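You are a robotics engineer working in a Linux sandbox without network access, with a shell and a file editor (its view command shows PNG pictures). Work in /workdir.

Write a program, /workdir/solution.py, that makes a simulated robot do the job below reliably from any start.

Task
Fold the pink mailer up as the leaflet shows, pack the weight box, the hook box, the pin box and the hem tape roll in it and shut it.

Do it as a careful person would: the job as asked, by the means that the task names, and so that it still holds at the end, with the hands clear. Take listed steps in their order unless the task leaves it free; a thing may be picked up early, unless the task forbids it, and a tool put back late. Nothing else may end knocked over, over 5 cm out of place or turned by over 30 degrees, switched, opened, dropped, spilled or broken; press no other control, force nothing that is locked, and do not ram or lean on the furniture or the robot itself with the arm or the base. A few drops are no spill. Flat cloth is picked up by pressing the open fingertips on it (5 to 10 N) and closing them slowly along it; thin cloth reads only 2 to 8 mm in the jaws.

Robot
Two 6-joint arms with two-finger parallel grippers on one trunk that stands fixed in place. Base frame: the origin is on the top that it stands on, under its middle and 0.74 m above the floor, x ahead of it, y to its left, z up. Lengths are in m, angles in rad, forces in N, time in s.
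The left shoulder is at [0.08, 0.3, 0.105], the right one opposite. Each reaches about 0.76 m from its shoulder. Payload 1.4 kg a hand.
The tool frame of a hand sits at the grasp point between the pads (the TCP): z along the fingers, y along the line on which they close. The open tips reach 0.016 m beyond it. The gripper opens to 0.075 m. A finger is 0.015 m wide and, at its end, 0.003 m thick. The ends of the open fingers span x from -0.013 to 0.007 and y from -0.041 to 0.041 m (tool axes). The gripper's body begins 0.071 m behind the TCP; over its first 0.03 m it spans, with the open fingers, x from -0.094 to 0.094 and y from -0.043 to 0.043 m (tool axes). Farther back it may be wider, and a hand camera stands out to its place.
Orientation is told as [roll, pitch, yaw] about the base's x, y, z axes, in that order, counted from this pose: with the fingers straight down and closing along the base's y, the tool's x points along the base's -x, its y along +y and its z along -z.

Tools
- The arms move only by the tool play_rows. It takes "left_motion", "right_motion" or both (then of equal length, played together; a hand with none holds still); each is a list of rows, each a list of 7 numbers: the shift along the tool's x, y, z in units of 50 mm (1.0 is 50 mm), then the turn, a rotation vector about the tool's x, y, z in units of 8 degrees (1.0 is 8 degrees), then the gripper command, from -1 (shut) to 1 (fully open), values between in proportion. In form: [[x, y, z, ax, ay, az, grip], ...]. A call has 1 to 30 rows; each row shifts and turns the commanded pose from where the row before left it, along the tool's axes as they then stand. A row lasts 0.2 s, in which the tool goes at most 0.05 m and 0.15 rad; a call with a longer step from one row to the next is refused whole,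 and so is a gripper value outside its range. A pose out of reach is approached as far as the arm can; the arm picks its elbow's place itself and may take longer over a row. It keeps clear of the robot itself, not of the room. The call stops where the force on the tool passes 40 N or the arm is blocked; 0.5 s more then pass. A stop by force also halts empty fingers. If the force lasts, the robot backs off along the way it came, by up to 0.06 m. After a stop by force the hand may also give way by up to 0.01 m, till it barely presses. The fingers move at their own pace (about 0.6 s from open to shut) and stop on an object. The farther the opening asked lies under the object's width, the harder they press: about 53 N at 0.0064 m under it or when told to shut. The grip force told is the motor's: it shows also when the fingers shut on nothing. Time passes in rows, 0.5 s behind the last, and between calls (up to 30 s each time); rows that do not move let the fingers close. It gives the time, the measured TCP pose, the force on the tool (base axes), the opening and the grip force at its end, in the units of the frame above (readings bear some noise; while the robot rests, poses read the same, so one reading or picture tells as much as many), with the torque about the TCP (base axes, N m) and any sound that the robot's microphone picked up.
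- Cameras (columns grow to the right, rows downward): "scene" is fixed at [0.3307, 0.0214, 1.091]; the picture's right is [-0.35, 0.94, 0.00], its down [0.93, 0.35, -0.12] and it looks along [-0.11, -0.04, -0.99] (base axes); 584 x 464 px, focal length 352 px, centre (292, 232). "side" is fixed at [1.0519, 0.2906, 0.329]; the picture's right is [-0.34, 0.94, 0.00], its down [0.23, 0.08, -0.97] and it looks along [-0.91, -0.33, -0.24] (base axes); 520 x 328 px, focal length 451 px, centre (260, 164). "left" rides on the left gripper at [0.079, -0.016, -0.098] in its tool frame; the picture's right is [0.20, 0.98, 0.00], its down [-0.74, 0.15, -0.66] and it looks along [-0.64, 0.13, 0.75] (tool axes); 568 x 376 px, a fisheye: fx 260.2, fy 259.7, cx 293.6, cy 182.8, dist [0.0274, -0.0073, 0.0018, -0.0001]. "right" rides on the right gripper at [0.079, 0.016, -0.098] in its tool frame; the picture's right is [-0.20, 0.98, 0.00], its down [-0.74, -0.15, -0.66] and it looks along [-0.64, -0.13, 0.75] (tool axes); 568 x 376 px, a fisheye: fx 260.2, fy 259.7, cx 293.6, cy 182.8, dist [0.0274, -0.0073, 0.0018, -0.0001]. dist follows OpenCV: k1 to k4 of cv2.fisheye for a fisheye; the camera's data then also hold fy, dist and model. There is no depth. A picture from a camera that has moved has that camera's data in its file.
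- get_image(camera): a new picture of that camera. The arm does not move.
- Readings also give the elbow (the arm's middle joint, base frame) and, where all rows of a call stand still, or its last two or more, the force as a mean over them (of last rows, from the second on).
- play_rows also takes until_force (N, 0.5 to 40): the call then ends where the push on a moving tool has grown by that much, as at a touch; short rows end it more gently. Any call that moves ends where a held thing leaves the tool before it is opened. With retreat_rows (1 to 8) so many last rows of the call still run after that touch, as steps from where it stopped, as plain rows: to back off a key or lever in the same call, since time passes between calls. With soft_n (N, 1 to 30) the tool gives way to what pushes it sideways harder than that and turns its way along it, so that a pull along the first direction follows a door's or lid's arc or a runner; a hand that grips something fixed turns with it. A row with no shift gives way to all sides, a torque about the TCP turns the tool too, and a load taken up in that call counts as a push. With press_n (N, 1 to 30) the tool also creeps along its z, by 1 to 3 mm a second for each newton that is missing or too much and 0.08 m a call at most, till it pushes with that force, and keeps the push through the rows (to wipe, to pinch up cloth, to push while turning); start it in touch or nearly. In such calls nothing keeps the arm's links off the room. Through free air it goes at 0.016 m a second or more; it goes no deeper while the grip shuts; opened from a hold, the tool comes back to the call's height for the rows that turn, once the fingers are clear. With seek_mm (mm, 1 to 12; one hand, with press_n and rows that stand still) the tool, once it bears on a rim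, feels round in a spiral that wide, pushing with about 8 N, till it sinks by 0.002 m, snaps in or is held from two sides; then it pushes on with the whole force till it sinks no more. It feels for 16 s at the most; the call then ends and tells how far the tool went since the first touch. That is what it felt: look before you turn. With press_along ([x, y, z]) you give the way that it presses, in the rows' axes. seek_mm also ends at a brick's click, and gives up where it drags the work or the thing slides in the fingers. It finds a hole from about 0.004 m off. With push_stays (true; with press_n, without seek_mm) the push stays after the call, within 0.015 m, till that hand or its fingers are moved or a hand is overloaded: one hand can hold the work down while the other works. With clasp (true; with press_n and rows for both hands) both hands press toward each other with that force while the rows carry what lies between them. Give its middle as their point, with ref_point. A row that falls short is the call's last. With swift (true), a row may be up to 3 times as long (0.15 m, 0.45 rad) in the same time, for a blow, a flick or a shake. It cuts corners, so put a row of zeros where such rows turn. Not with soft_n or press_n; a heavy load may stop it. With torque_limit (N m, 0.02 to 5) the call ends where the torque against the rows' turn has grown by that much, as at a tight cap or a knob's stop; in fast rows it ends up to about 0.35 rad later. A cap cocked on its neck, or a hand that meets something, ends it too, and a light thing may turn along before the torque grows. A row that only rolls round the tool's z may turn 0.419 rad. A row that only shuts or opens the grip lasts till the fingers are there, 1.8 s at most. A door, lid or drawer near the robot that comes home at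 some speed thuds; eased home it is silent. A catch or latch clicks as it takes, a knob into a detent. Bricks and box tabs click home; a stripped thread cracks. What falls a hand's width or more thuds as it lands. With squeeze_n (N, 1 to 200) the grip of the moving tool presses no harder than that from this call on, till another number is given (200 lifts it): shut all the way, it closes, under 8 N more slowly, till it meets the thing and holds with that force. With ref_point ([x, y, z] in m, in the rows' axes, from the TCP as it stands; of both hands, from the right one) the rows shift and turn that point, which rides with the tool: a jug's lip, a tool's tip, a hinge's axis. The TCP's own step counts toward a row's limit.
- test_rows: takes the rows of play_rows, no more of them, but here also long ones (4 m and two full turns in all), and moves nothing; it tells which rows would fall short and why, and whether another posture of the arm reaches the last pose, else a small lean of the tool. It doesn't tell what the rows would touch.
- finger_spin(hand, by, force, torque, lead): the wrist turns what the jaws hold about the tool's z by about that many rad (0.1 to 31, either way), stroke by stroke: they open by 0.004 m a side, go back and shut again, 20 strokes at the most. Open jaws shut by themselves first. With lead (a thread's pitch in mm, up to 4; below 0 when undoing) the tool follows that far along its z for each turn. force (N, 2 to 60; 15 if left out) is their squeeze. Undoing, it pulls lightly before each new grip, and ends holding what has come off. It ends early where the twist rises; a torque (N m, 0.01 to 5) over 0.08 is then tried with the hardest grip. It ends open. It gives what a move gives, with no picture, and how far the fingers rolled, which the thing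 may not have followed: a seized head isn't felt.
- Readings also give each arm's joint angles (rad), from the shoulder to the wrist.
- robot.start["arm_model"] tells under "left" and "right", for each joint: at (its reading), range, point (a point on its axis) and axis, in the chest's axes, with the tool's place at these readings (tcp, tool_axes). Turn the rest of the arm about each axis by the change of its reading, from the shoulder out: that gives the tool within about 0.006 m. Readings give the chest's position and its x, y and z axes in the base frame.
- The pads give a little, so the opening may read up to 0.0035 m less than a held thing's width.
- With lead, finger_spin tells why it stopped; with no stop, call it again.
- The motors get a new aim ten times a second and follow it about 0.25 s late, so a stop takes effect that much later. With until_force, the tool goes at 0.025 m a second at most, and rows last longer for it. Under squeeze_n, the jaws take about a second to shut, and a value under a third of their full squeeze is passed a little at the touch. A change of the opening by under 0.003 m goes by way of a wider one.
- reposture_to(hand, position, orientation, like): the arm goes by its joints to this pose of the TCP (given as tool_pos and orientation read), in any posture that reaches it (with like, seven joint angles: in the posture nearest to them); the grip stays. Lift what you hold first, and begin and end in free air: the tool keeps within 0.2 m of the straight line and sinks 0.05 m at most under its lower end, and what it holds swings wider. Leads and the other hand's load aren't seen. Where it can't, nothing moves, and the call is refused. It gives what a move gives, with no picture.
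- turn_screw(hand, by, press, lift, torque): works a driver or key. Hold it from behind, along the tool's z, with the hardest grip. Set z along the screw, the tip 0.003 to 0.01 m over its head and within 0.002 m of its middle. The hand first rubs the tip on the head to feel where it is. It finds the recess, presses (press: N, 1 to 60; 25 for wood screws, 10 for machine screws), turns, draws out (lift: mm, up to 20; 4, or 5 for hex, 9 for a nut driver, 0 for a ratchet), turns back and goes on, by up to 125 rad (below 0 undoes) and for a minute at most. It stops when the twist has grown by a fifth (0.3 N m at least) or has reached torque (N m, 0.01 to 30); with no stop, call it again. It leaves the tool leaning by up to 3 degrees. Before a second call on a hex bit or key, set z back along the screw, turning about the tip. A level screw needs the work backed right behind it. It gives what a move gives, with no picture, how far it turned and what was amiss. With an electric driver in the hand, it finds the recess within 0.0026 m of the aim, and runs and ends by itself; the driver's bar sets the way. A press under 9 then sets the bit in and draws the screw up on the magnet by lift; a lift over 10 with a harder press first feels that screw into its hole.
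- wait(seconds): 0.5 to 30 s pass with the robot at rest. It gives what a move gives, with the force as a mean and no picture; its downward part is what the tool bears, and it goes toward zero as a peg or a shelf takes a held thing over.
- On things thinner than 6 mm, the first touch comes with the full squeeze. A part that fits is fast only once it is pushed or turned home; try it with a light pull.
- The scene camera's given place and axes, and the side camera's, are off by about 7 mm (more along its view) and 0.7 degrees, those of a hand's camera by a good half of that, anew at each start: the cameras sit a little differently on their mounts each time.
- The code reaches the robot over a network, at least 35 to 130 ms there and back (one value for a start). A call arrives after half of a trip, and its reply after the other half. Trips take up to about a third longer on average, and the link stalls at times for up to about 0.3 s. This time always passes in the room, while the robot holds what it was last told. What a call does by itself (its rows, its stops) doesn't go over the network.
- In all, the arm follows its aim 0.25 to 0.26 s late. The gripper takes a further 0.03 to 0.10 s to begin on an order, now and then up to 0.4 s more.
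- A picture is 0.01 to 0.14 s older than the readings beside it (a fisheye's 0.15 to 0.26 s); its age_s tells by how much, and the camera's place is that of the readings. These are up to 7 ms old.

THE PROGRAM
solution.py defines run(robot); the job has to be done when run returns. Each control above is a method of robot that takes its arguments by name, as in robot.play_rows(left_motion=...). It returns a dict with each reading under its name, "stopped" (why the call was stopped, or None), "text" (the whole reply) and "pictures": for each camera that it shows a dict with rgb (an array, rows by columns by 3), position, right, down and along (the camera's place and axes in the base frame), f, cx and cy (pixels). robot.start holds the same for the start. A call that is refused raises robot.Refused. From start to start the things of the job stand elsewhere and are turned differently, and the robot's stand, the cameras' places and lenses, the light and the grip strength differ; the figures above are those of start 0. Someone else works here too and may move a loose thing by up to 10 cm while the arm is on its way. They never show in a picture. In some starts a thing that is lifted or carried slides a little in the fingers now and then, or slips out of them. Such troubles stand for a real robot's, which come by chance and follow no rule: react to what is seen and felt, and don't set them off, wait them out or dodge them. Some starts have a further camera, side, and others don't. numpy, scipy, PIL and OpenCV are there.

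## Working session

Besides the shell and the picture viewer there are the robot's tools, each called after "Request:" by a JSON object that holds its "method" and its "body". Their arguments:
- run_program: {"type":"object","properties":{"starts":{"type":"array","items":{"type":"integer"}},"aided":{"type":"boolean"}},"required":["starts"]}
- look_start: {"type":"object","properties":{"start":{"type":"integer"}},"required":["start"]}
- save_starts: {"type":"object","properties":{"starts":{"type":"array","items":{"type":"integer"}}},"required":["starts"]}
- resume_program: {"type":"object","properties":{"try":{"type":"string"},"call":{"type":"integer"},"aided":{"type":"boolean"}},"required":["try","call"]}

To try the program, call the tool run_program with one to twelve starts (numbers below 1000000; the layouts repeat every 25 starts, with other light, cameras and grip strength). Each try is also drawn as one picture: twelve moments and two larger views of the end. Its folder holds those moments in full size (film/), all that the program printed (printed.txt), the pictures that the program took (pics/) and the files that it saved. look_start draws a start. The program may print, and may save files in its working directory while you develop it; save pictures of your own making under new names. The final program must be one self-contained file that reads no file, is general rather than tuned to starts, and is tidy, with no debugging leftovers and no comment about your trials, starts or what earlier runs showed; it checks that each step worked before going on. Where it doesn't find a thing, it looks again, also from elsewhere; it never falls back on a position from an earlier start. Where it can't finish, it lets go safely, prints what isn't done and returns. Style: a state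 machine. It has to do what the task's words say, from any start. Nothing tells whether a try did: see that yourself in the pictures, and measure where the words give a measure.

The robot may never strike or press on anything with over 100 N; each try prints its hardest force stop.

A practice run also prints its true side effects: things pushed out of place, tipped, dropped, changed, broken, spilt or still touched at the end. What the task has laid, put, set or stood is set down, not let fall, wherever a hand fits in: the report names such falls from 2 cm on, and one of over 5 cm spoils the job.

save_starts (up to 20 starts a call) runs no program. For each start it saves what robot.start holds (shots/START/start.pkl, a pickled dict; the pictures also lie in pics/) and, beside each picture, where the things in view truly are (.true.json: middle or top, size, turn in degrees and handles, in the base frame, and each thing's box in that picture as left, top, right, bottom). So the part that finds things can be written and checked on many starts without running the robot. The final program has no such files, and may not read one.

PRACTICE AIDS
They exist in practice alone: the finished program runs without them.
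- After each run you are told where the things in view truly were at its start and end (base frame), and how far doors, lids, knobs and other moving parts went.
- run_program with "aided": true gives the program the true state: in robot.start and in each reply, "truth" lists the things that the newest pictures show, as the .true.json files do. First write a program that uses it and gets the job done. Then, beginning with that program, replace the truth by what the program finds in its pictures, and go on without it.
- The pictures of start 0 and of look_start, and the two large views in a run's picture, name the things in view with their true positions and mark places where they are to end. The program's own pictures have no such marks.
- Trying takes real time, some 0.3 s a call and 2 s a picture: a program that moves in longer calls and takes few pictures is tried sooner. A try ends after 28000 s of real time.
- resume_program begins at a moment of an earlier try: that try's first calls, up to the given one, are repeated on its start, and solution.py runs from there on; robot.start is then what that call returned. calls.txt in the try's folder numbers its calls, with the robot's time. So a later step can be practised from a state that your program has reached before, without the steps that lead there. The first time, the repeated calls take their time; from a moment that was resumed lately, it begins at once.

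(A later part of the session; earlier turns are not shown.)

```bash
cd /workdir/src; cat d_sight.py d_things.py
```

```text
# ---------------------------------------------------------------- seeing the mailer

FIELD = np.radians(60)
UNLIKELY = 1200.0
POST = np.array([(0, 0, 12, 47), (0, 0, 45, 36)] + [(0, 0, z, 25) for z in range(70, 700, 22)], float)
FOOT_BALLS = np.array([(base[0] + x, base[1] + y, 0, 24) for base in BASE.values()
                       for x in (-20, 20) for y in range(-80, 81, 20)], float)
FINGER_ENDS = np.array([(4.5, -39.8, 15), (4.5, 39.8, 15)])
# A hand camera's offsets: the shift and turn of its mount, the joints' bias and the shift of the arm's foot.
CALIBRATION_DOUBT = {'scene': np.r_[5, 5, 9, np.radians([0.42] * 3)],
                     **dict.fromkeys(SIDES, np.r_[[3.0] * 3, np.radians([0.3] * 3 + [2.0] * 6), [2.5] * 3])}


class Picture:
    """A picture, its lens and the camera's place."""

    def __init__(self, camera, data):
        self.camera, self.rgb = camera, np.asarray(data['rgb'], np.float32)
        axes = Rotation.from_matrix(np.column_stack([data['right'], data['down'], data['along']])).as_matrix()
        self.place = self.reported = Frame(axes, 1000 * np.array(data['position']))
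        self.focal, self.centre = vec(data['f'], data.get('fy', data['f'])), vec(data['cx'], data['cy'])
        self.fisheye = np.r_[data['dist'][::-1], 1] if data.get('model') == 'fisheye' else None
        self.shape = self.rgb.shape[:2]
        red, green, blue = cv2.split(cv2.GaussianBlur(self.rgb, (0, 0), 0.6))
        clipped = (red > 248) & (green < 222) & (blue > 0.86 * green)
        self.glaring = camera != 'scene'
        self.tint = (np.where(clipped, np.maximum(red, 1.4 * green), red) + blue - 2 * green) / (0.25 * green + 25)
        self.tint += np.clip((blue - 0.9 * green) / 10, 0, 1) * np.clip((green - 205) / 20, 0, 1) * (red > 246) * self.glaring
        self.pink = np.clip((self.tint - 0.15) / 0.45, 0, 1) * (red < 3.2 * green + 25)
        self.hidden = (red < 60) & (np.abs(self.tint) < 0.3)
        self.wobble = np.r_[[0.4] * 3, np.radians([0.03] * 3)] if camera == 'scene' else np.r_[[3.2] * 3, np.radians([0.6] * 3)]

    def project(self, points, place=None):
        local = (place or self.place).local(points)
        if self.fisheye is None:
            return local[..., :2] / local[..., 2:] * self.focal + self.centre
        off = np.hypot(local[..., 0], local[..., 1]) + 1e-9
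        angle = np.minimum(np.arctan2(off, local[..., 2]), 2.2)
        return local[..., :2] * (angle * np.polyval(self.fisheye, angle ** 2) / off)[..., None] * self.focal + self.centre

    def hide(self, balls):
        """Mark where balls (centre and radius) of the robot may hide something, and what lies outside the lens's field."""
        mask = np.zeros(self.shape, np.uint8)
        if self.fisheye is not None:
            cv2.circle(mask, tuple(int(v) for v in self.centre), int(FIELD * self.focal[0]) + 100, 1, 200)
        local = self.place.local(balls[:, :3])
        away = np.linalg.norm(local, axis=1)
        seen = (away > balls[:, 3] + 25) & (local[:, 2] > 0.1 * away)
        spread = np.tan(np.arcsin(balls[seen, 3] / away[seen])) * (1 if self.fisheye is not None else (away / local[:, 2])[seen])
        for (u, v), radius in zip(self.project(balls[seen, :3]), spread * self.focal[0]):
            cv2.circle(mask, (round(u), round(v)), round(radius) + 2, 1, -1)
        self.covered = mask > 0
        self.hidden = (cv2.dilate(self.hidden.astype(np.uint8), np.ones((3, 3))) | mask) > 0
        self.evidence = np.where(self.hidden & (self.pink < 0.8), 0, 2 * self.pink - 1).astype(np.float32)

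    def sample(self, image, pixels, outside=0):
        pixels = np.float32(pixels).reshape(len(pixels), -1, 2)
        return cv2.remap(image, pixels, None, cv2.INTER_LINEAR, borderMode=cv2.BORDER_CONSTANT, borderValue=outside)

    def from_above(self, frame, half_size, step):
        """Pixels of a grid on a level plane, x along the columns and y along the rows."""
        x, y = np.meshgrid(*(np.arange(-half, half + step / 2, step) for half in half_size))
        return np.float32(self.project(frame(np.dstack([x, y, 0 * x]))))

    def grain(self, point):
        """The size (mm) of a pixel at a point."""
        return np.linalg.norm(point - self.place.p) / self.focal[0]


def edge_marks(spacing):
    """Points along the panels' edges on the flat blank, the edges' directions there, and the panels' numbers."""
    marks = [(a + (b - a) * share, unit(b - a), number) for number, panel in enumerate(PANELS.values())
             for a, b in zip(panel.outline, np.roll(panel.outline, -1, 0))
             for count in [int(np.linalg.norm(b - a) / spacing) + 1] for share in (np.arange(count) + 0.5) / count]
    return [np.array(column) for column in zip(*marks)]


def carried_by(crease, name):
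    return name is not None and (name == crease or carried_by(crease, PANELS[name].parent))


MARKS, MARK_WAYS, MARK_PANELS = edge_marks(7)
CARRIED = np.array([[carried_by(crease, name) for crease in CREASES] for name in PANELS])
RIMS = np.vstack([panel.rim for panel in PANELS.values()])
RIM_PANELS = np.concatenate([[number] * len(panel.rim) for number, panel in enumerate(PANELS.values())])
RIM_ENDS = np.flatnonzero(np.diff(RIM_PANELS)) + 1


def stacked_frames(mailer):
    frames = mailer.panel_frames().values()
    return np.array([frame.R for frame in frames]), np.array([frame.p for frame in frames])


def card_rims(mailer, depth=0.0):
    R, p = stacked_frames(mailer)
    return np.einsum('nij,nj->ni', R[RIM_PANELS], RIMS + EZ * depth) + p[RIM_PANELS]


def silhouette(picture, rims, place=None):
    mask = np.zeros(picture.shape, np.uint8)
    for points in rims:
        for outline in np.split(np.int32(np.round(picture.project(points, place) * 16)), RIM_ENDS):
            cv2.fillPoly(mask, [outline], 1, cv2.LINE_4, 4)
    return mask


def overlap(picture, rims, place=None):
    """How much more pink than other things (square mm) there is where the mailer would be."""
    mask = silhouette(picture, [rims], place)
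    return cv2.mean(picture.evidence, mask)[0] * cv2.countNonZero(mask) * picture.grain(rims[0]) ** 2


def agreement(picture, mailer):
    """The share of the mailer's unhidden outline that is filled with pink, from -1 to 1."""
    evidence = picture.evidence[silhouette(picture, [card_rims(mailer)]) > 0]
    return evidence.sum() / (np.abs(evidence).sum() + 1e-9)


def climb(score, start, doubt, rounds=(1, 0.7, 0.35)):
    """Values near the start for which the score is high, found one at a time."""
    def gain(values):
        return score(values) - 60 * (((values - start) / np.maximum(doubt, 1e-9)) ** 2).sum()

    best, most = start, gain(start)
    for scale in rounds:
        for k in np.flatnonzero(doubt):
            trials = [best + np.eye(len(best))[k] * doubt[k] * scale * share for share in (-2, -1.2, -0.5, 0.5, 1.2, 2)]
            most, best = max([(most, best)] + [(gain(trial), trial) for trial in trials], key=lambda pair: pair[0])
    return best


def outline_errors(picture, mailer, reach):
    """How far (pixels) the pink region's edge lies from the mailer's outline, with the weight of each finding,
    and how the outline moves with the mailer's values and with the camera's place."""
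    R, p = stacked_frames(mailer)
    points = np.einsum('nij,nj->ni', R[MARK_PANELS], MARKS) + p[MARK_PANELS]
    pixels = picture.project(points)
    slopes = np.stack([picture.project(points + axis * 0.1) - pixels for axis in np.eye(3)], 2) * 10
    along = np.einsum('nij,njk,nk->ni', slopes, R[MARK_PANELS], MARK_WAYS)
    length = np.linalg.norm(along, axis=1) + 1e-9
    across = along[:, ::-1] * [1, -1] / length[:, None]
    mark, across = np.tile(np.arange(len(MARKS)), 2), np.vstack([across, -across])
    slope = np.einsum('ni,nij->nj', across, slopes[mark])
    pixels = pixels[mark] + across * np.abs((slope * R[MARK_PANELS[mark], :, 2]).sum(1, keepdims=True)) * CARD / 2
    mask = np.float32(silhouette(picture, [card_rims(mailer, depth) for depth in (-CARD / 2, CARD / 2)]))
    free = picture.sample(mask, pixels[:, None] + across[:, None] * vec(2.2, 4.5)[:, None], 1).max(1) < 0.3
    mark, across, slope, pixels = mark[free], across[free], slope[free], pixels[free]
    if not len(mark):
        return np.zeros(0), np.zeros(0), np.zeros((0, 3 + len(CREASES))), np.zeros((0, 6))

    steps = np.arange(-reach - 3, reach + 3.1, 0.5)
    line = pixels[:, None] + across[:, None] * steps[:, None]
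    pink, hidden = picture.sample(picture.pink, line), picture.sample(np.float32(picture.hidden), line, 1)
    drop = (pink[:, 3:-9] - pink[:, 9:-3]) * (np.maximum(hidden[:, 9:-3], hidden[:, 12:]) < 0.3)
    best = (drop * np.exp(-(steps[6:-6] / reach) ** 2 / 2)).argmax(1)
    rows = np.arange(len(best))[:, None]
    tint = picture.sample(picture.tint, line)[rows, best[:, None] + np.arange(13)]
    fall = np.maximum(tint[:, :-2] - tint[:, 2:], 0) ** 2 + 1e-9
    errors = steps[best + 6] + fall @ np.arange(-2.5, 2.6, 0.5) / fall.sum(1)
    weights = (drop[rows[:, 0], best] > 0.5) * np.minimum(1, length[mark] * 7 / 8)

    points = points[mark]
    axes = np.einsum('nij,nj->ni', R[1:], [PANELS[name].axis for name in CREASES])
    hinges = np.einsum('nij,nj->ni', R[1:], [PANELS[name].hinge for name in CREASES]) + p[1:]
    folding = (np.cross(points[:, None] - hinges, slope[:, None]) * axes).sum(2) * CARRIED[MARK_PANELS[mark]]
    turning = np.cross(points - mailer.frame.p, slope)[:, 2:]
    return (errors, weights, np.hstack([slope[:, :2], np.radians(np.hstack([turning, folding]))]),
            -np.hstack([slope, np.cross(points - picture.place.p, slope)]))


def nudged(place, nudge):
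    """A place shifted, and turned about itself, in the base's axes."""
    return Frame(turn(nudge[3:]) @ place.R, place.p + nudge[:3])


class Eyes:
    """The cameras, with what is known of the errors in their mounts and in the arms' joints."""

    def __init__(self, rig):
        self.rig = rig
        self.offsets = {camera: np.zeros(len(doubt)) for camera, doubt in CALIBRATION_DOUBT.items()}
        self.fingers = {}
        self.lenses = {side: Picture(side, rig.robot.start['pictures'][side]) for side in SIDES}
        self.mounts = {side: rig.read(side).inverse() @ self.lenses[side].reported for side in SIDES}

    def place(self, picture, offsets):
        if picture.camera == 'scene':
            return nudged(picture.reported, offsets)
        mount = self.mounts[picture.camera]
        joints = joints_of(picture.camera, picture.reported @ mount.inverse())
        return Frame(p=offsets[12:]) @ tool_frame(picture.camera, joints + offsets[6:12]) @ nudged(mount, offsets[:6])

    def find_fingers(self, pictures):
        """Where the open fingers' ends are in a hand's pictures: what stays dark in all of them."""
        side, found = pictures[0].camera, []
        bright = np.max([picture.rgb.sum(2) for picture in pictures], 0)
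        for end in pictures[0].project(FINGER_ENDS, self.mounts[side]):
            grid = np.mgrid[-30:30:0.5, -30:30:0.5].transpose(1, 2, 0) + end
            values = pictures[0].sample(bright, grid)
            dark = grid[values < np.percentile(values, (3, 40)).mean()]
            found.append(dark[dark[:, 1] < dark[:, 1].min() + 1.6].mean(0))
        self.fingers[side] = np.array(found)

    def finger_errors(self, side):
        """How far (pixels) the fingers' ends are from where they should show, and how they move with the offsets."""
        offsets = self.offsets[side]
        here, *there = (self.lenses[side].project(FINGER_ENDS, nudged(self.mounts[side], (offsets + step)[:6])).ravel()
                        for step in np.eye(len(offsets) + 1, len(offsets), -1) * 1e-4)
        return self.fingers[side].ravel() - here, (np.array(there) - here).T * 1e4

    def take(self, camera, data=None):
        picture = Picture(camera, data or self.rig.call('get_image', camera=camera)['pictures'][camera])
        picture.place = self.place(picture, self.offsets[camera])
        arms = [np.c_[arm_balls(side, self.rig.joints(side), self.rig.gap(side))[0], RADII + (1 if side == camera else 6)]
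                for side in SIDES]
        if camera != 'scene':
            own = SIDES.index(camera)
            tool = picture.place @ nudged(self.mounts[camera], self.offsets[camera][:6]).inverse()
            arms[own] = np.c_[tool(hand_balls(camera, self.rig.gap(camera))[0]),
                              RADII[:HAND_COUNT] + 1][:-len(CAMERA)]
        picture.hide(np.vstack(arms + [POST, FOOT_BALLS]))
        return picture

    def calibration_slopes(self, picture):
        """How the camera's place changes with each of its offsets."""
        offsets = self.offsets[picture.camera]
        here = self.place(picture, offsets)
        there = [self.place(picture, offsets + step) for step in np.eye(len(offsets)) * 1e-4]
        return np.array([np.r_[place.p - here.p, turn_vector(place.R @ here.R.T)] for place in there]).T * 1e4

    def settle(self, pictures, mailer, expected, doubt, calibrating=False, reaches=(9, 7, 5, 4, 3, 3, 3)):
        """Fit the mailer's outline to the pictures' edges, and with `calibrating` the cameras' and joints' offsets too.

        Each picture's place may wobble a little. Returns the mailer and how uncertain each of its values remains.
        """
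        cameras = list(self.offsets) if calibrating else []
        doubts = [doubt] + [CALIBRATION_DOUBT[camera] for camera in cameras] + [picture.wobble for picture in pictures]
        spans = np.split(np.arange(sum(map(len, doubts))), np.cumsum([len(part) for part in doubts])[:-1])
        prior = np.diag(1 / np.maximum(np.concatenate(doubts), 1e-4) ** 2)
        for reach in reaches:
            centres = [self.place(picture, self.offsets[picture.camera]) for picture in pictures]
            wobbles = [np.r_[picture.place.p - centre.p, turn_vector(picture.place.R @ centre.R.T)]
                       for picture, centre in zip(pictures, centres)]
            now = np.concatenate([mailer.values - expected.values] + [self.offsets[camera] for camera in cameras] + wobbles)
            now[2] = wrap(now[2])
            findings = []
            for picture, span in zip(pictures, spans[1 + len(cameras):]):
                errors, weights, by_mailer, by_camera = outline_errors(picture, mailer, reach)
                slopes = np.zeros((len(errors), len(now)))
                slopes[:, spans[0]], slopes[:, span] = by_mailer, by_camera
                if calibrating:
                    slopes[:, spans[1 + cameras.index(picture.camera)]] = by_camera @ self.calibration_slopes(picture)
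                findings.append((errors, weights, slopes))
            for side in self.fingers if calibrating else ():
                errors, slopes = self.finger_errors(side)
                findings.append((errors / 5, np.full(4, 100.0), slopes / 5 @ np.eye(len(now))[spans[1 + cameras.index(side)]]))
            errors, weights, slopes = (np.concatenate(column) for column in zip(*findings))
            step = np.zeros(len(now))
            for _ in range(4):
                trusted = slopes.T * weights / (1 + ((errors - slopes @ step) / (reach / 3)) ** 2) / 1.5 ** 2
                information = trusted @ slopes + prior
                step = np.linalg.solve(information, trusted @ errors - prior @ now)
            mailer = Mailer.of(mailer.values + step[spans[0]])
            for camera, span in zip(cameras, spans[1:]):
                self.offsets[camera] = self.offsets[camera] + step[span]
            for picture, wobble, span in zip(pictures, wobbles, spans[1 + len(cameras):]):
                picture.place = nudged(self.place(picture, self.offsets[picture.camera]), wobble + step[span])
        self.note = [(round(float(w.sum())), round(float(np.median(np.abs(e[w > 0]))), 2) if w.any() else None) for e, w, _ in findings]
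        return mailer, np.sqrt(np.diag(np.linalg.inv(information)))[spans[0]]

    def search(self, picture, mailer, yaws):
        """The place anywhere in the scene picture at which the mailer, folded as it is, fits best."""
        small, best = cv2.resize(picture.evidence, None, fx=0.5, fy=0.5, interpolation=cv2.INTER_AREA), (-np.inf,)
        padded = cv2.copyMakeBorder(small, *[60] * 4, cv2.BORDER_CONSTANT)
        middle = picture.place.p - picture.place.R[:, 2] * picture.place.p[2] / picture.place.R[2, 2]
        for yaw in yaws:
            mask = silhouette(picture, [card_rims(mailer.moved(Frame.flat(*middle[:2], yaw)))])
            left, top, width, height = cv2.boundingRect(mask)
            stamp = cv2.resize(np.float32(mask[top:top + height, left:left + width]), None, fx=0.5, fy=0.5, interpolation=cv2.INTER_AREA)
            _, score, _, corner = cv2.minMaxLoc(cv2.matchTemplate(padded, stamp, cv2.TM_CCORR))
            best = max(best, (score, yaw, *(picture.project(middle) + 2 * (vec(*corner) - 60) - (left, top))))
        ray = picture.place.R @ np.r_[(best[2:] - picture.centre) / picture.focal, 1]
        return mailer.moved(Frame.flat(*(picture.place.p - ray * picture.place.p[2] / ray[2])[:2], best[1]))

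    def fit(self, pictures, guesses, doubt):
        """The mailer as the pictures show it, near the best of some guesses; the first guess is the likeliest."""
        def score(values):
            rims = card_rims(Mailer.of(values))
            return sum(overlap(picture, rims) for picture in pictures)

        coarse = np.where(doubt > np.r_[3, 3, 1.5, [5] * len(CREASES)], doubt, 0)
        found = [climb(score, guess.values, coarse) for guess in guesses]
        best = np.argmax([score(values) - UNLIKELY * bool(rank) for rank, values in enumerate(found)])
        mailer = Mailer.of(found[best])
        rims = card_rims(mailer)
        for picture in pictures:
            if picture.camera != 'scene':
                centre = self.place(picture, self.offsets[picture.camera])
                shift = climb(lambda shift: overlap(picture, rims, Frame(p=shift) @ centre), np.zeros(3), picture.wobble[:3])
                picture.place = Frame(p=shift) @ centre
        return self.settle(pictures, mailer, guesses[best], doubt)[0]

    def track(self, pictures, guesses, doubt):
        """Like `fit`, but the mailer is looked for all over the table if it is not where it should be."""
        scene, mailer = pictures[0], self.fit(pictures, guesses, doubt)
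        self.more = round(agreement(scene, mailer), 2)
        if agreement(scene, mailer) < 0.88:
            yaws = guesses[0].frame.yaw + np.arange(-60, 61, 8)
            elsewhere = [self.search(scene, guess, yaws) for guess in guesses]
            other = self.fit(pictures, elsewhere, np.r_[12, 12, 5, np.where(doubt[3:] > 5, 20, doubt[3:])])
            gain = overlap(scene, card_rims(other)) - overlap(scene, card_rims(mailer))
            return other if gain > UNLIKELY else self.fit(pictures, guesses, doubt)
        return mailer

    def stray(self, picture):
        """How far a fitted picture shows its hand's fingertips to be from where the joints put them."""
        centre = self.place(picture, self.offsets[picture.camera])
        tip = (centre @ self.mounts[picture.camera].inverse())(TIP)
        return picture.place(centre.local(tip)) - tip

    def inform_arm(self, side, stray=0.0):
        self.rig.correct(side, self.offsets[side][6:12], self.offsets[side][12:] + stray)

    def calibrate(self, pictures, blank):
        """Find the errors of cameras and joints from pictures of the flat blank."""
        rims = card_rims(blank)
        for side in SIDES:
            self.find_fingers([picture for picture in pictures if picture.camera == side])
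        for picture in pictures:
            if picture.camera != 'scene':
                def turned(degrees):
                    return picture.place @ Frame(turn(np.radians(degrees)))
                picture.place = turned(climb(lambda degrees: overlap(picture, rims, turned(degrees)), np.zeros(3), np.full(3, 4.0),
                                             (1, 0.6, 0.4, 0.2)))
        doubt = np.r_[20, 20, 2, [0] * len(CREASES)]
        wobbles = [picture.wobble * (1 if picture.camera == 'scene' else 0.35) for picture in pictures]
        for picture in pictures:
            picture.wobble = np.r_[[15.0] * 3, np.radians([5.0] * 3)]
            self.settle([picture], blank, blank, 0 * doubt, reaches=(14, 10, 7, 5, 4))
        for picture, wobble in zip(pictures, wobbles):
            picture.wobble = wobble
        blank, _ = self.settle(pictures, blank, blank, doubt, True, (6, 6, 5, 4, 3, 3))
        for side in SIDES:
            self.inform_arm(side)
        return blank

    def showing(self, side, pose, points):
        """The share of some points that a hand's camera would have in clear view from a pose."""
        lens = self.lenses[side]
        u, v = (lens.project(points, pose @ self.mounts[side]) - lens.centre).T
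        return np.mean((v > 15 - lens.centre[1]) & (v < 15 + 0.5 * np.abs(u)) & (np.hypot(u, v) < 0.95 * FIELD * lens.focal[0]))


# ---------------------------------------------------------------- seeing the table and the things on it

TRAY_SIZE, TRAY_FLOOR, TRAY_RIM = (205, 160), 5.0, 9.0
MAT_MARGIN = 13.0


def ramp(values, low, high):
    return np.clip((values - low) / (high - low), 0, 1)


def colour_share(picture, colour):
    """How much each pixel looks like a colour, from 0 to 1."""
    bright = picture.rgb.max(2) + 8
    red, green, blue = cv2.split(picture.rgb / bright[..., None])
    tests = {'green': lambda: ramp(green - np.maximum(red, blue), 0, 0.08),
             'wood': lambda: ramp(green - blue, 0.08, 0.16) * ramp(red - green, 0.04, 0.12),
             'blue': lambda: ramp(blue - np.maximum(red, 0.8 * green), 0.08, 0.22),
             'yellow': lambda: ramp(green - blue, 0.3, 0.45) * ramp(red - green, -0.1, -0.03),
             'red': lambda: ramp(red - green, 0.33, 0.48) * ramp(green - blue, 0.25, 0.15),
             'white': lambda: ramp(blue, 0.57, 0.69) * ramp(np.minimum(red, green), 0.76, 0.82) * ramp(bright, 80, 130)}
    return np.float32(tests[colour]())


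def plan_view(pictures, colours, frame, half_size, step):
    """The colours on a level plane, as the pictures show it between them."""
    total, count = 0, 1e-6
    for picture in pictures:
        pixels = picture.from_above(frame, half_size, step)
        seen = picture.sample(np.float32(~picture.covered), pixels)[..., None]
        total = total + seen * np.dstack([picture.sample(colour_share(picture, colour), pixels) for colour in colours])
        count = count + seen
    return np.float32(total / count)


def locate(pictures, colours, pattern, centre, reach, rounded=False):
    """How well a pattern fits at best within reach of a point, and its placement there.

    The pattern gives, for points (x, y), a list of regions with the weight of each colour in them.
    """
    half = max(pattern.size) * 0.6 + 22
    frame, yaws = Frame(p=centre), np.arange(0, 360, 10)
    for step in (max(pattern.size) / 36, max(pattern.size) / 100):
        count = int(half / step)
        plan = plan_view(pictures, colours, frame, [(count + int(reach / step)) * step] * 2, step)
        y, x = np.mgrid[-count:count + 1, -count:count + 1] * step
        best = (-np.inf,)
        for yaw in yaws[:1] if rounded else yaws:
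            regions = pattern(x * cosd(yaw) + y * sind(yaw), y * cosd(yaw) - x * sind(yaw))
            stamp = sum(region[..., None] / region.sum() * vec(*weights) for region, weights in regions)
            _, score, _, corner = cv2.minMaxLoc(cv2.matchTemplate(plan, np.float32(stamp), cv2.TM_CCORR))
            best = max(best, (score, yaw, *corner))
        frame = Frame(p=frame(np.r_[(vec(*best[2:]) - int(reach / step)) * step, 0]))
        reach, yaws = 3 * step, best[1] + np.arange(-8, 8.1, 1)
    return best[0], Frame(about(EZ, best[1]), frame.p)


class Pattern:
    """What a thing of a size looks like from above."""

    def __init__(self, kind, size):
        self.kind, self.size = kind, size[:2]

    def __call__(self, x, y):
        length, width = self.size
        beyond = np.maximum(np.abs(x) - length / 2, np.abs(y) - width / 2)
        inside, around = beyond < 0, (beyond > 1) & (beyond < 9)
        if self.kind == 'tray':
            return [(inside & (beyond > -12), (0.3, -0.3)), (inside, (0.2, -0.5)), (around, (-0.3, 0.5))]
        if self.kind == 'ring':
            radius = np.hypot(x, y) / length
            return [((radius > 0.27) & (radius < 0.49), (1,)), (radius < 0.22, (-0.6,)), ((radius > 0.52) & (radius < 0.68), (-0.6,))]
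        if self.kind == 'underside':
            return [(inside, (0.8, -0.5)), (around, (-0.8, 0))]
        label = (np.abs(x) < 0.43 * length) & (y > -0.41 * width) & (y < 0.19 * width)
        return [(label, (-0.4, 0.6)), (inside & ~label, (0.7, -0.3)), (around, (-0.2, -0.1))]


def find_tray(pictures):
    score, frame = locate(pictures, ('wood', 'green'), Pattern('tray', TRAY_SIZE), vec(250, 0, TRAY_RIM), 650)
    if score < 0.45:
        raise Trouble('the tray is not to be seen')
    return Frame.flat(*frame.p[:2], frame.yaw)


def find_edge(pictures, blank):
    """The table's edge in front of the blank, as a frame whose y axis points onto the table."""
    frame, step = blank @ Frame(p=(0, -260, 0)), 2.0
    green = plan_view(pictures, ['green'], frame, (260, 120), step)[::-1, :, 0]
    rows = np.cumsum(green - 0.5, 0).argmax(0)
    points = np.column_stack([np.arange(len(rows)) * step - 260, 120 - (rows + 0.5) * step])[rows > 0]
    offsets = points[:, 1] - np.arange(-0.2, 0.2, 0.01)[:, None] * points[:, 0]
    lines = (np.abs(offsets[:, ::8, None] - offsets[:, None]) < 3).reshape(-1, len(points))
    if len(points) < 80 or lines.sum(1).max() < 80:
        raise Trouble('the table\'s edge is not to be seen')
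    slope, offset = np.polyfit(*points[lines[lines.sum(1).argmax()]].T, 1)
    return frame @ Frame.flat(0, offset - MAT_MARGIN, np.degrees(np.arctan(slope)))


class Notion:
    """A thing to pack: its size and colour, its place in the box and whether the fingers close along its length."""

    def __init__(self, size, colour, place, lengthwise):
        self.size, self.colour, self.place, self.lengthwise = vec(*size), colour, vec(*place, CARD), lengthwise
        self.width = size[0] if lengthwise else size[1]
        self.wide = min(FULL_GAP, self.width + 24)
        self.round = size[0] == size[1]

    def find(self, pictures, near, reach):
        """Its placement, with the origin under its middle, if it shows within reach of a point on what it stands on."""
        top = near + EZ * self.size[2]
        colours = ['white'] if self.round else [self.colour, 'white']
        for kind in ['ring'] if self.round else ['label', 'underside']:
            score, frame = locate(pictures, colours, Pattern(kind, self.size), top, reach, self.round)
            self.score = score
            if score > 0.5:
                return Frame(p=-EZ * self.size[2]) @ frame
        return None

    def block(self, frame):
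        return frame, self.size * [-0.5, -0.5, 0], self.size * [0.5, 0.5, 1]

    def outline(self):
        """Points round its underside, in its own frame."""
        return np.array([(x, y, 0) for x in (-0.5, 0, 0.5) for y in (-0.5, 0, 0.5)]) * self.size

    def grips(self):
        """Hand poses in the thing's own frame."""
        cameras = (90, -90) if self.lengthwise else (0, 180)
        return [at_tip(lean(camera, tilt, camera), vec(0, 0, self.size[2] - 11))
                for camera in cameras for tilt in (-36, -24, -12, 0, 12)]

    def way_in(self):
        """The thing's placements above the box and on its floor."""
        return [Frame(p=self.place + EZ * height) for height in (78, 0)]


NOTIONS = {
    'weight box': Notion((72, 46, 18), 'blue', (-41, 2), False),
    'hook box': Notion((68, 46, 20), 'yellow', (41, 2), False),
    'pin box': Notion((60, 40, 18), 'red', (-32, -27), True),
    'hem tape roll': Notion((48, 48, 20), 'white', (36, -26), True),
}
```

```bash
cd /workdir/src; cat f_job.py
```

```text
# ---------------------------------------------------------------- the folds, in the mailer's frame

BALANCE = vec(0, 50, 0)
FRICTION = 0.6
PIN = 7.0
WINGS = ('left lid wing', 'right lid wing')

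# Rolling in a side flap. Each stage gives the box's roll, the back wall's angle, the outer wall's angle, the angle
# of the two creases beyond it and the leading finger's place on the inner wall (along, depth); then either the
# hand's tilt and gap, or how far up the outer wall the trailing finger bears.
FLAP_STAGES = [
    (10, 91, -4, 0, 92, 30, 55, 0, 0),
    (10, 91, -4, 0, 90, -22, 55, 0, 0),
    (10, 91, -4, 0, 50, -21, 55, 0, 0),
    (0, 72, 12, 6, 48, -9, 55, 0, 0),
    (0, 72, 33, 14, 46, -3, 55, 0, 0),
    (0, 72, 50, 26, 45, -2, 55, 20, 0),
    (0, 72, 52, 40, 45, -2, 55, 58, 0),
    (0, 76, 68, 44, 45, -2, 0, 0, 38),
    (0, 91, 90, 46, 45, -2, 0, 0, 40),
    (0, 90, 90, 60, 45, -2, 0, 0, 42),
    (0, 89, 90, 71, 51, -2, 0, 0, 27),
    (0, 89, 90, 76, 60, -2, 0, 0, 14),
]
HALF_ROLLED = 6


def flap_parts(end):
    return [f'{end} {part}' for part in ('outer wall', 'wall top', 'inner wall')]


def end_parts(end):
    return flap_parts(end) + [f'{end} front ear', f'{end} back ear']


class Grip:
    """A pinch on a standing panel: the hand's pose in the mailer's frame once the creases are at the angles."""

    def __init__(self, panel, angles, pose):
        self.panel, self.angles, self.pose = panel, angles, pose

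    def found(self, mailer):
        """The hand's pose for taking hold of the panel as it stands; a wall or flap turns to the fingers by itself."""
        wanted = Mailer(Frame(), self.angles).panel_frames()[self.panel]
        pose = mailer.panel_frames()[self.panel] @ wanted.inverse() @ self.pose
        share = 1 if 'wall' in self.panel else 0.5 if 'tuck' in self.panel else 0
        return at_tip(between(pose, mailer.frame @ self.pose, share).R, pose(TIP))


def front_grips(angle):
    """Grips on the front wall; a positive tilt leans the hand toward the nearer end."""
    hinge = Frame(about(EX, 90 - angle), (0, -HALF_WIDTH, 0))
    return [Grip('front wall', {'front wall': angle}, hinge @ at_tip(lean(180 * (x > 0), tilt, camera), vec(x, 0, 36)))
            for x in (-50, 50) for tilt in (-30, -15, 0, 15, 30) for camera in (0, 180)]


def ear_grips(end):
    ear = f'{end} back ear'
    return [Grip(ear, {'back wall': 91, ear: 90}, at_tip(lean(90, tilt, -90), vec(END[end] * EAR_HINGE, 20, 26)))
            for tilt in (15, 25, 35)]


def end_grips(end):
    wall = f'{end} outer wall'
    return [Grip(wall, {wall: 90}, at_tip(lean(90, tilt, camera), vec(END[end] * 94.5, y, 32)))
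            for y in (-25, 0, 25) for tilt in (-15, 0, 15, 30) for camera in (-90, 90)]


FRONT_GRIPS = front_grips(86)
STEEP_GRIPS = front_grips(102)
EAR_GRIPS = {end: ear_grips(end) for end in SIDES}
END_GRIPS = {end: end_grips(end) for end in SIDES}


def hand_stage(side, poses, blocks, gap, push=(0, 0, 0)):
    return Stage(side, np.array([pose.R for pose in poses]), np.array([pose(TIP) for pose in poses]), blocks, gap, push)


def held_panels(grip):
    return end_parts(grip.panel.split()[0]) if 'outer' in grip.panel else [grip.panel] + ['lid'] * ('tuck' in grip.panel)


def gripping(side, grips, shape):
    """The grips as one stage."""
    return hand_stage(side, [grip.pose for grip in grips], shape.folded(grips[0].angles).blocks(held_panels(grips[0])), 20.0)


def finding(side, grips, shape, push=(0, 0, 0)):
    """The grips on the panel as it stands, as one stage."""
    return hand_stage(side, [grip.found(shape) for grip in grips], shape.blocks(held_panels(grips[0])), 20.0, push)


def riding(side, shape, panel, point, force=None, blocks=()):
    """The fingertips at a place on the flat blank, carried along by a panel; force is added to what the crease needs."""
    part, frame = PANELS[panel], shape.panel_frames()[panel]
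    if force is not None:
        force += crease_torque(panel, shape.angles[panel]) / ((point - part.hinge) @ part.outward)
    return pointing(side, frame(point), shape.blocks() + list(blocks), frame.R[:, 2] * (force or 0))


def wall_stages(shape, wall):
    """Stages that get under a wall, push it over and down, and let it spring back; and what the holder keeps clear of.

    The way in under the back wall is at the lid's far corner, and from there down behind the rising lid.
    """
    back = wall == 'back wall'

    def raised(angles):
        return shape.folded(angles) if angles[wall] > shape.angles[wall] - 10 else shape

    def bent(angle):
        """The lid bends back where it meets the holding hand."""
        return shape.folded({wall: angle, 'lid': -1.25 * max(0, angle - 103) * back})

    def behind(angle, depth, pushing=True):
        force = back * np.interp(angle, (60, 100, 130), (1, 2, 7)) if pushing else None
        return riding('right', bent(angle), wall, vec(48, 113 * PANELS[wall].outward[1], depth), force)

    if back:
        path = [(0, 0, 112, 285, 25), (0, 0, 106, 280, -20), (0, 0, 74, 254, -22), (18, 12, 72, 246, -12),
                (34, 18, 68, 215, -12), (48, 12, 60, 170, -12)]
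        entry = [riding('right', raised({wall: angle, 'lid': lid}), 'lid', vec(*point)) for angle, lid, *point in path]
    else:
        path = [(0, 48, -150, 25), (0, 48, -146, -20), (0, 48, -121, -24), (30, 48, -114, -14)]
        entry = [riding('right', raised({wall: angle}), wall, vec(*point)) for angle, *point in path]
    stops = [(65, -5), (90, -5), (115, -3), (133, -3), (138, -4)] + [(144, -4), (149, -4)] * (not back)
    over = [behind(*stop) for stop in stops]
    away = [behind(*stop, False) for stop in ((stops[-1][0] - 15, -9), (105, -9), (80, -35))]
    if back:
        leaning = [block for angle in (55, 75) for block in shape.folded({wall: angle, 'lid': -22}).blocks()]
        away[1:] = [behind(90, -16, False), pointing('right', vec(150, 112, 30), leaning)]
    clear = bent(110).blocks() + bent(stops[-1][0]).blocks(('lid', 'tuck flap') + WINGS)
    return entry + over + away, pressing('left', vec(45, -13, CARD) if back else vec(35, 22, CARD), clear, -EZ * 10)


def ear_stages(shape, ear, peak=153):
    """Stages that lead the fingertips down behind an ear and round its crease, low enough not to tip its wall."""
    x, y = PANELS[ear].outward[0], PANELS[PANELS[ear].parent].outward[1]
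    side, start = ear.split()[0], shape.angles[ear]
    wings = [block for tipped in (-8, 5, 18)
             for block in shape.folded({'back wall': min(95, shape.angles['back wall'] + tipped)}).halo(WINGS, 10)]

    def behind(angle, depth, height, force=None):
        point = vec(x * 136, y * (HALF_WIDTH + height), depth)
        return riding(side, shape.folded({ear: angle}), ear, point, force, wings)

    entry = shape.panel_frames()[ear](vec(x * 136, y * (HALF_WIDTH + 25), -22))
    if start < 0:
        along = vec(x * (EAR_HINGE + 40 * cosd(start)), y * (HALF_WIDTH + 25), 57 * sind(start) - 24)
        entry = shape.panel_frames()[PANELS[ear].parent](along)
    first = max(start + 15, 0)
    angles = np.linspace(first, peak, int((peak - first) / 22) + 2)
    pushes = [behind(angle, -5, np.interp(angle, (70, 120), (15, 32)), 0) for angle in angles]
    return ([pointing(side, entry, shape.blocks() + wings + shape.halo([ear], 8))] + pushes
            + [behind(peak - 20, -7, 50), behind(peak - 40, -7, 80)])


def rolled(end, roll):
    """The mailer's frame with one end raised, the other end's crease staying on the table."""
    pivot, R = vec(-END[end] * HALF_LENGTH, 0, 0), about(EY, -END[end] * roll)
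    return Frame(R, pivot - R @ pivot)


def flap_stages(shape, side, first):
    """Stages that lift a side flap, stand its outer wall up with one finger and roll its inner wall in with the other."""
    (outer, top, inner), end, stages = flap_parts(side), END[side], []
    ways = [(y, sway, camera) for y in (-12, 0, 12) for sway in (-36, -24, -12, 0, 12, 24, 36) for camera in (-90, 90)]
    ys, sways, _ = np.array(ways).T
    for roll, back, wall, curl, along, depth, tilt, gap, height in FLAP_STAGES:
        state = shape.moved(rolled(side, roll)).folded({'back wall': back if first else 89, outer: wall, top: curl, inner: curl})
        frames = state.panel_frames()
        leading = frames[inner](vec(end * (INNER_HINGE + along), 0, depth))
        force = crease_torque(inner, curl) / along
        push = frames[inner].R[:, 2] * force
        if height:
            span = leading - frames[outer](vec(end * (HALF_LENGTH + height), 0, -2))
            tilt, gap = np.degrees(np.arctan2(span[2], -end * span[0])), np.linalg.norm(span) - 4
            torque = crease_torque(outer, wall) - force * (along + 65 * cosd(2 * curl))
            push = push + frames[outer].R[:, 2] * max(0, torque) / (height if wall < 90 else 62) - EZ * np.interp(curl, (46, 60), (0, 3.5))
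        axes = np.array([lean(90 + 90 * end, tilt, camera) @ about(EY, sway) for _, sway, camera in ways])
        tips = leading + vec(end * cosd(tilt), 0, -sind(tilt)) * (gap / 2 + 2) + axes[:, :, 2] * 3 + ys[:, None] * EY
        blocks = state.blocks(end_parts(side)) + state.halo(WINGS + ('lid',), 15)
        stages.append(Stage(side, axes, tips, blocks, gap, push, (sways / 35) ** 2 + ((ys - 12) / 8) ** 2))
    return stages


# ---------------------------------------------------------------- packing, in the mailer's frame

def placing_stages(side, notion, shape):
    return [hand_stage(side, [place @ grip for grip in notion.grips()], shape.blocks(), notion.width) for place in notion.way_in()]


def carrying_stages(side, start, goal, load, gap, blocks):
    """Stages from one hand pose to another that keep a load (points in the tool's frame) low and clear of things."""
    across = unit(np.cross(goal.p - start.p + EX * 1e-3, EZ))
    sideways, heights = np.mgrid[-120:121:20, 45:170:15].reshape(2, -1)
    stages = []
    for q in np.linspace(joints_of(side, start), joints_of(side, goal), int(np.linalg.norm(goal.p - start.p) / 28) + 3)[1:-1]:
        pose = tool_frame(side, q)
        tips = pose(TIP) * [1, 1, 0] + np.outer(sideways, across) + np.outer(heights, EZ)
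        gaps = block_gaps(tips[:, None] + (load - TIP) @ pose.R.T, 0, blocks)
        stages.append(Stage(side, np.array([pose.R] * len(tips)), tips, blocks, gap, bias=shortfall(gaps, 16, 2) + (heights / 70) ** 2))
    first, last = (hand_stage(side, [pose], [], gap) for pose in (start, goal))
    return [first] + stages + [last]


def sweep_stages(side, shape):
    """The open fingers go down in front of the first two boxes and push them to the back."""
    return [hand_stage(side, [at_tip(lean(90, tilt, -90), vec(0, y, z)) for tilt in (6, 12, 18, 24, 30)], shape.blocks(), 70)
            for y, z in ((-42, 90), (-40, 13), (11, 13), (-5, 13), (-25, 90))]


# ---------------------------------------------------------------- shutting, in the mailer's frame

def tuck_pinches(side, slants, places):
    """Hand poses on the flat blank that pinch the tuck flap, coming from its free edge or slanting in from the side."""
    flat = [np.column_stack([np.cross(closing, -EY), closing, -EY]) for closing in (EZ, -EZ)]
    return [at_tip(about(EZ, -END[side] * slant) @ R, vec(END[side] * x, TUCK_HINGE + y, CARD / 2))
            for slant in slants for R in flat for x, y in places]


def tuck_grips(side):
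    upright = {'back wall': 89, 'lid': 0, 'tuck flap': 0}
    frame = Mailer(Frame(), upright).panel_frames()['tuck flap']
    return [Grip('tuck flap', upright, frame @ pose) for pose in tuck_pinches(side, (15, 30, 45, 60), [(-25, 18), (0, 18)])]


TUCK_GRIPS = {side: tuck_grips(side) for side in SIDES}


def wing_angles(first, peak=146):
    return np.linspace(first + 10, peak, max(1, int((peak - first) / 22) + 1))


def wing_stages(shape, side):
    """Stages that lead the fingertips round a lid wing's crease from behind, and let it spring back."""
    wing = f'{side} lid wing'

    def behind(angle, depth, force=None):
        return riding(side, shape.folded({wing: angle}), wing, 
                      vec(END[side] * np.interp(angle, (10, 35, 100), (124, 129, 123)), 203, depth), force)

    first = shape.angles[wing]
    pushes = [behind(angle, -4, 0) for angle in wing_angles(first)]
    return [behind(first, -26)] + pushes + [behind(126, -8), behind(105, -9), behind(80, -30)]


CREASED = {'lid': 12, 'tuck flap': 52}
TUCK_STOPS = [(-5, 0), (-10, 25), (-14, 50), (-14, 75), (-14, 100), (8, 78), (26, 60), (42, 48), (16, 52)]


def tuck_stages(shape, side):
    """The lid's and the tuck flap's angles while a pinch creases the flap, then draws the lid and its wings down."""
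    pinches, stages = tuck_pinches(side, (15, 30, 45, 60, 75), [(x, 26) for x in (0, 25, 50)]), []
    for lid, tuck in TUCK_STOPS:
        state = shape.folded({'lid': lid, 'tuck flap': tuck})
        frame = state.panel_frames()['tuck flap']
        stages.append(hand_stage(side, [frame @ pinch for pinch in pinches], state.blocks(['tuck flap']), 3.0, -EZ * 2))
    return stages + [hand_stage(side, [frame @ Frame(p=EY * 46) @ pinch for pinch in pinches], state.blocks(['tuck flap']), 36.0)]


# Shutting with one open hand: the front finger bears the tuck flap down and bends it in, the rear finger joins in to
# lower the lid and then presses it home alone. Each stage gives the lid's and the flap's angle, and then either the
# hand's tilt and gap or how far the rear finger stays off the lid.
LOWERING = [(30, 66, 0, 62), (43, 74, 0, 62)]
TUCKING = [(47, 92, 9), (51, 107, 6), (55, 115, 0), (64, 114, -1), (72, 112, -1)]
HOMING = [(75, 102, 17, 50), (79, 98, 6, 60), (85, 93, 3, 64), (92, 89, 0, 64)]


def shut_stages(shape, side):
    ways, stages = [(sway, camera) for sway in (-36, -24, -12, 0, 12, 24, 36) for camera in (0, 180)], []
    first = shape.angles['lid'], shape.angles['tuck flap'] + 3, 0, 62
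    for row in [first] * 2 + [row for row in LOWERING if row[0] > first[0] + 8] + TUCKING + HOMING:
        lid, tuck, *hand = row
        state = shape.folded({'lid': lid, 'tuck flap': tuck})
        frames = state.panel_frames()
        front = frames['tuck flap'](vec(0, TUCK_HINGE + 37, 1))
        rear = frames['lid'](vec(0, TUCK_HINGE - 37, -hand[0] if row in TUCKING else 1))
        if row in TUCKING:
            hand = np.degrees(np.arctan2(*(rear - front)[:0:-1])), np.linalg.norm(rear - front)
        tilt, gap = hand
        half = vec(0, cosd(tilt), sind(tilt)) * gap / 2
        tips = (rear - half if row in HOMING else front + half) + EZ * 24 * (not stages)
        if row in HOMING:
            push = -EZ * np.interp(lid, (76, 92), (2, 7))
        else:
            push = frames['tuck flap'].R[:, 2] * 0.065 * np.clip(tuck - 52, 0, 50) - EZ * (lid > 52)
        axes = np.array([lean(90, tilt, camera) @ about(EY, sway) for sway, camera in ways])
        blocks = state.blocks(('lid', 'tuck flap', 'front wall') + WINGS)
        stages.append(Stage(side, axes, tips, blocks, gap, push, np.array([(sway / 24) ** 2 for sway, _ in ways])))
    return stages


def backstop_stages(shape, side):
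    """Stages that set the fingertips behind the back wall."""
    blocks = [block for lid in (36, 72) for block in shape.folded({'lid': lid}).moved(Frame(p=-EY * 7)).blocks()]
    return [pointing(side, vec(0, HALF_WIDTH + away, 48), blocks, -EY * force) for away, force in ((26, 0), (-1, 4))]
```

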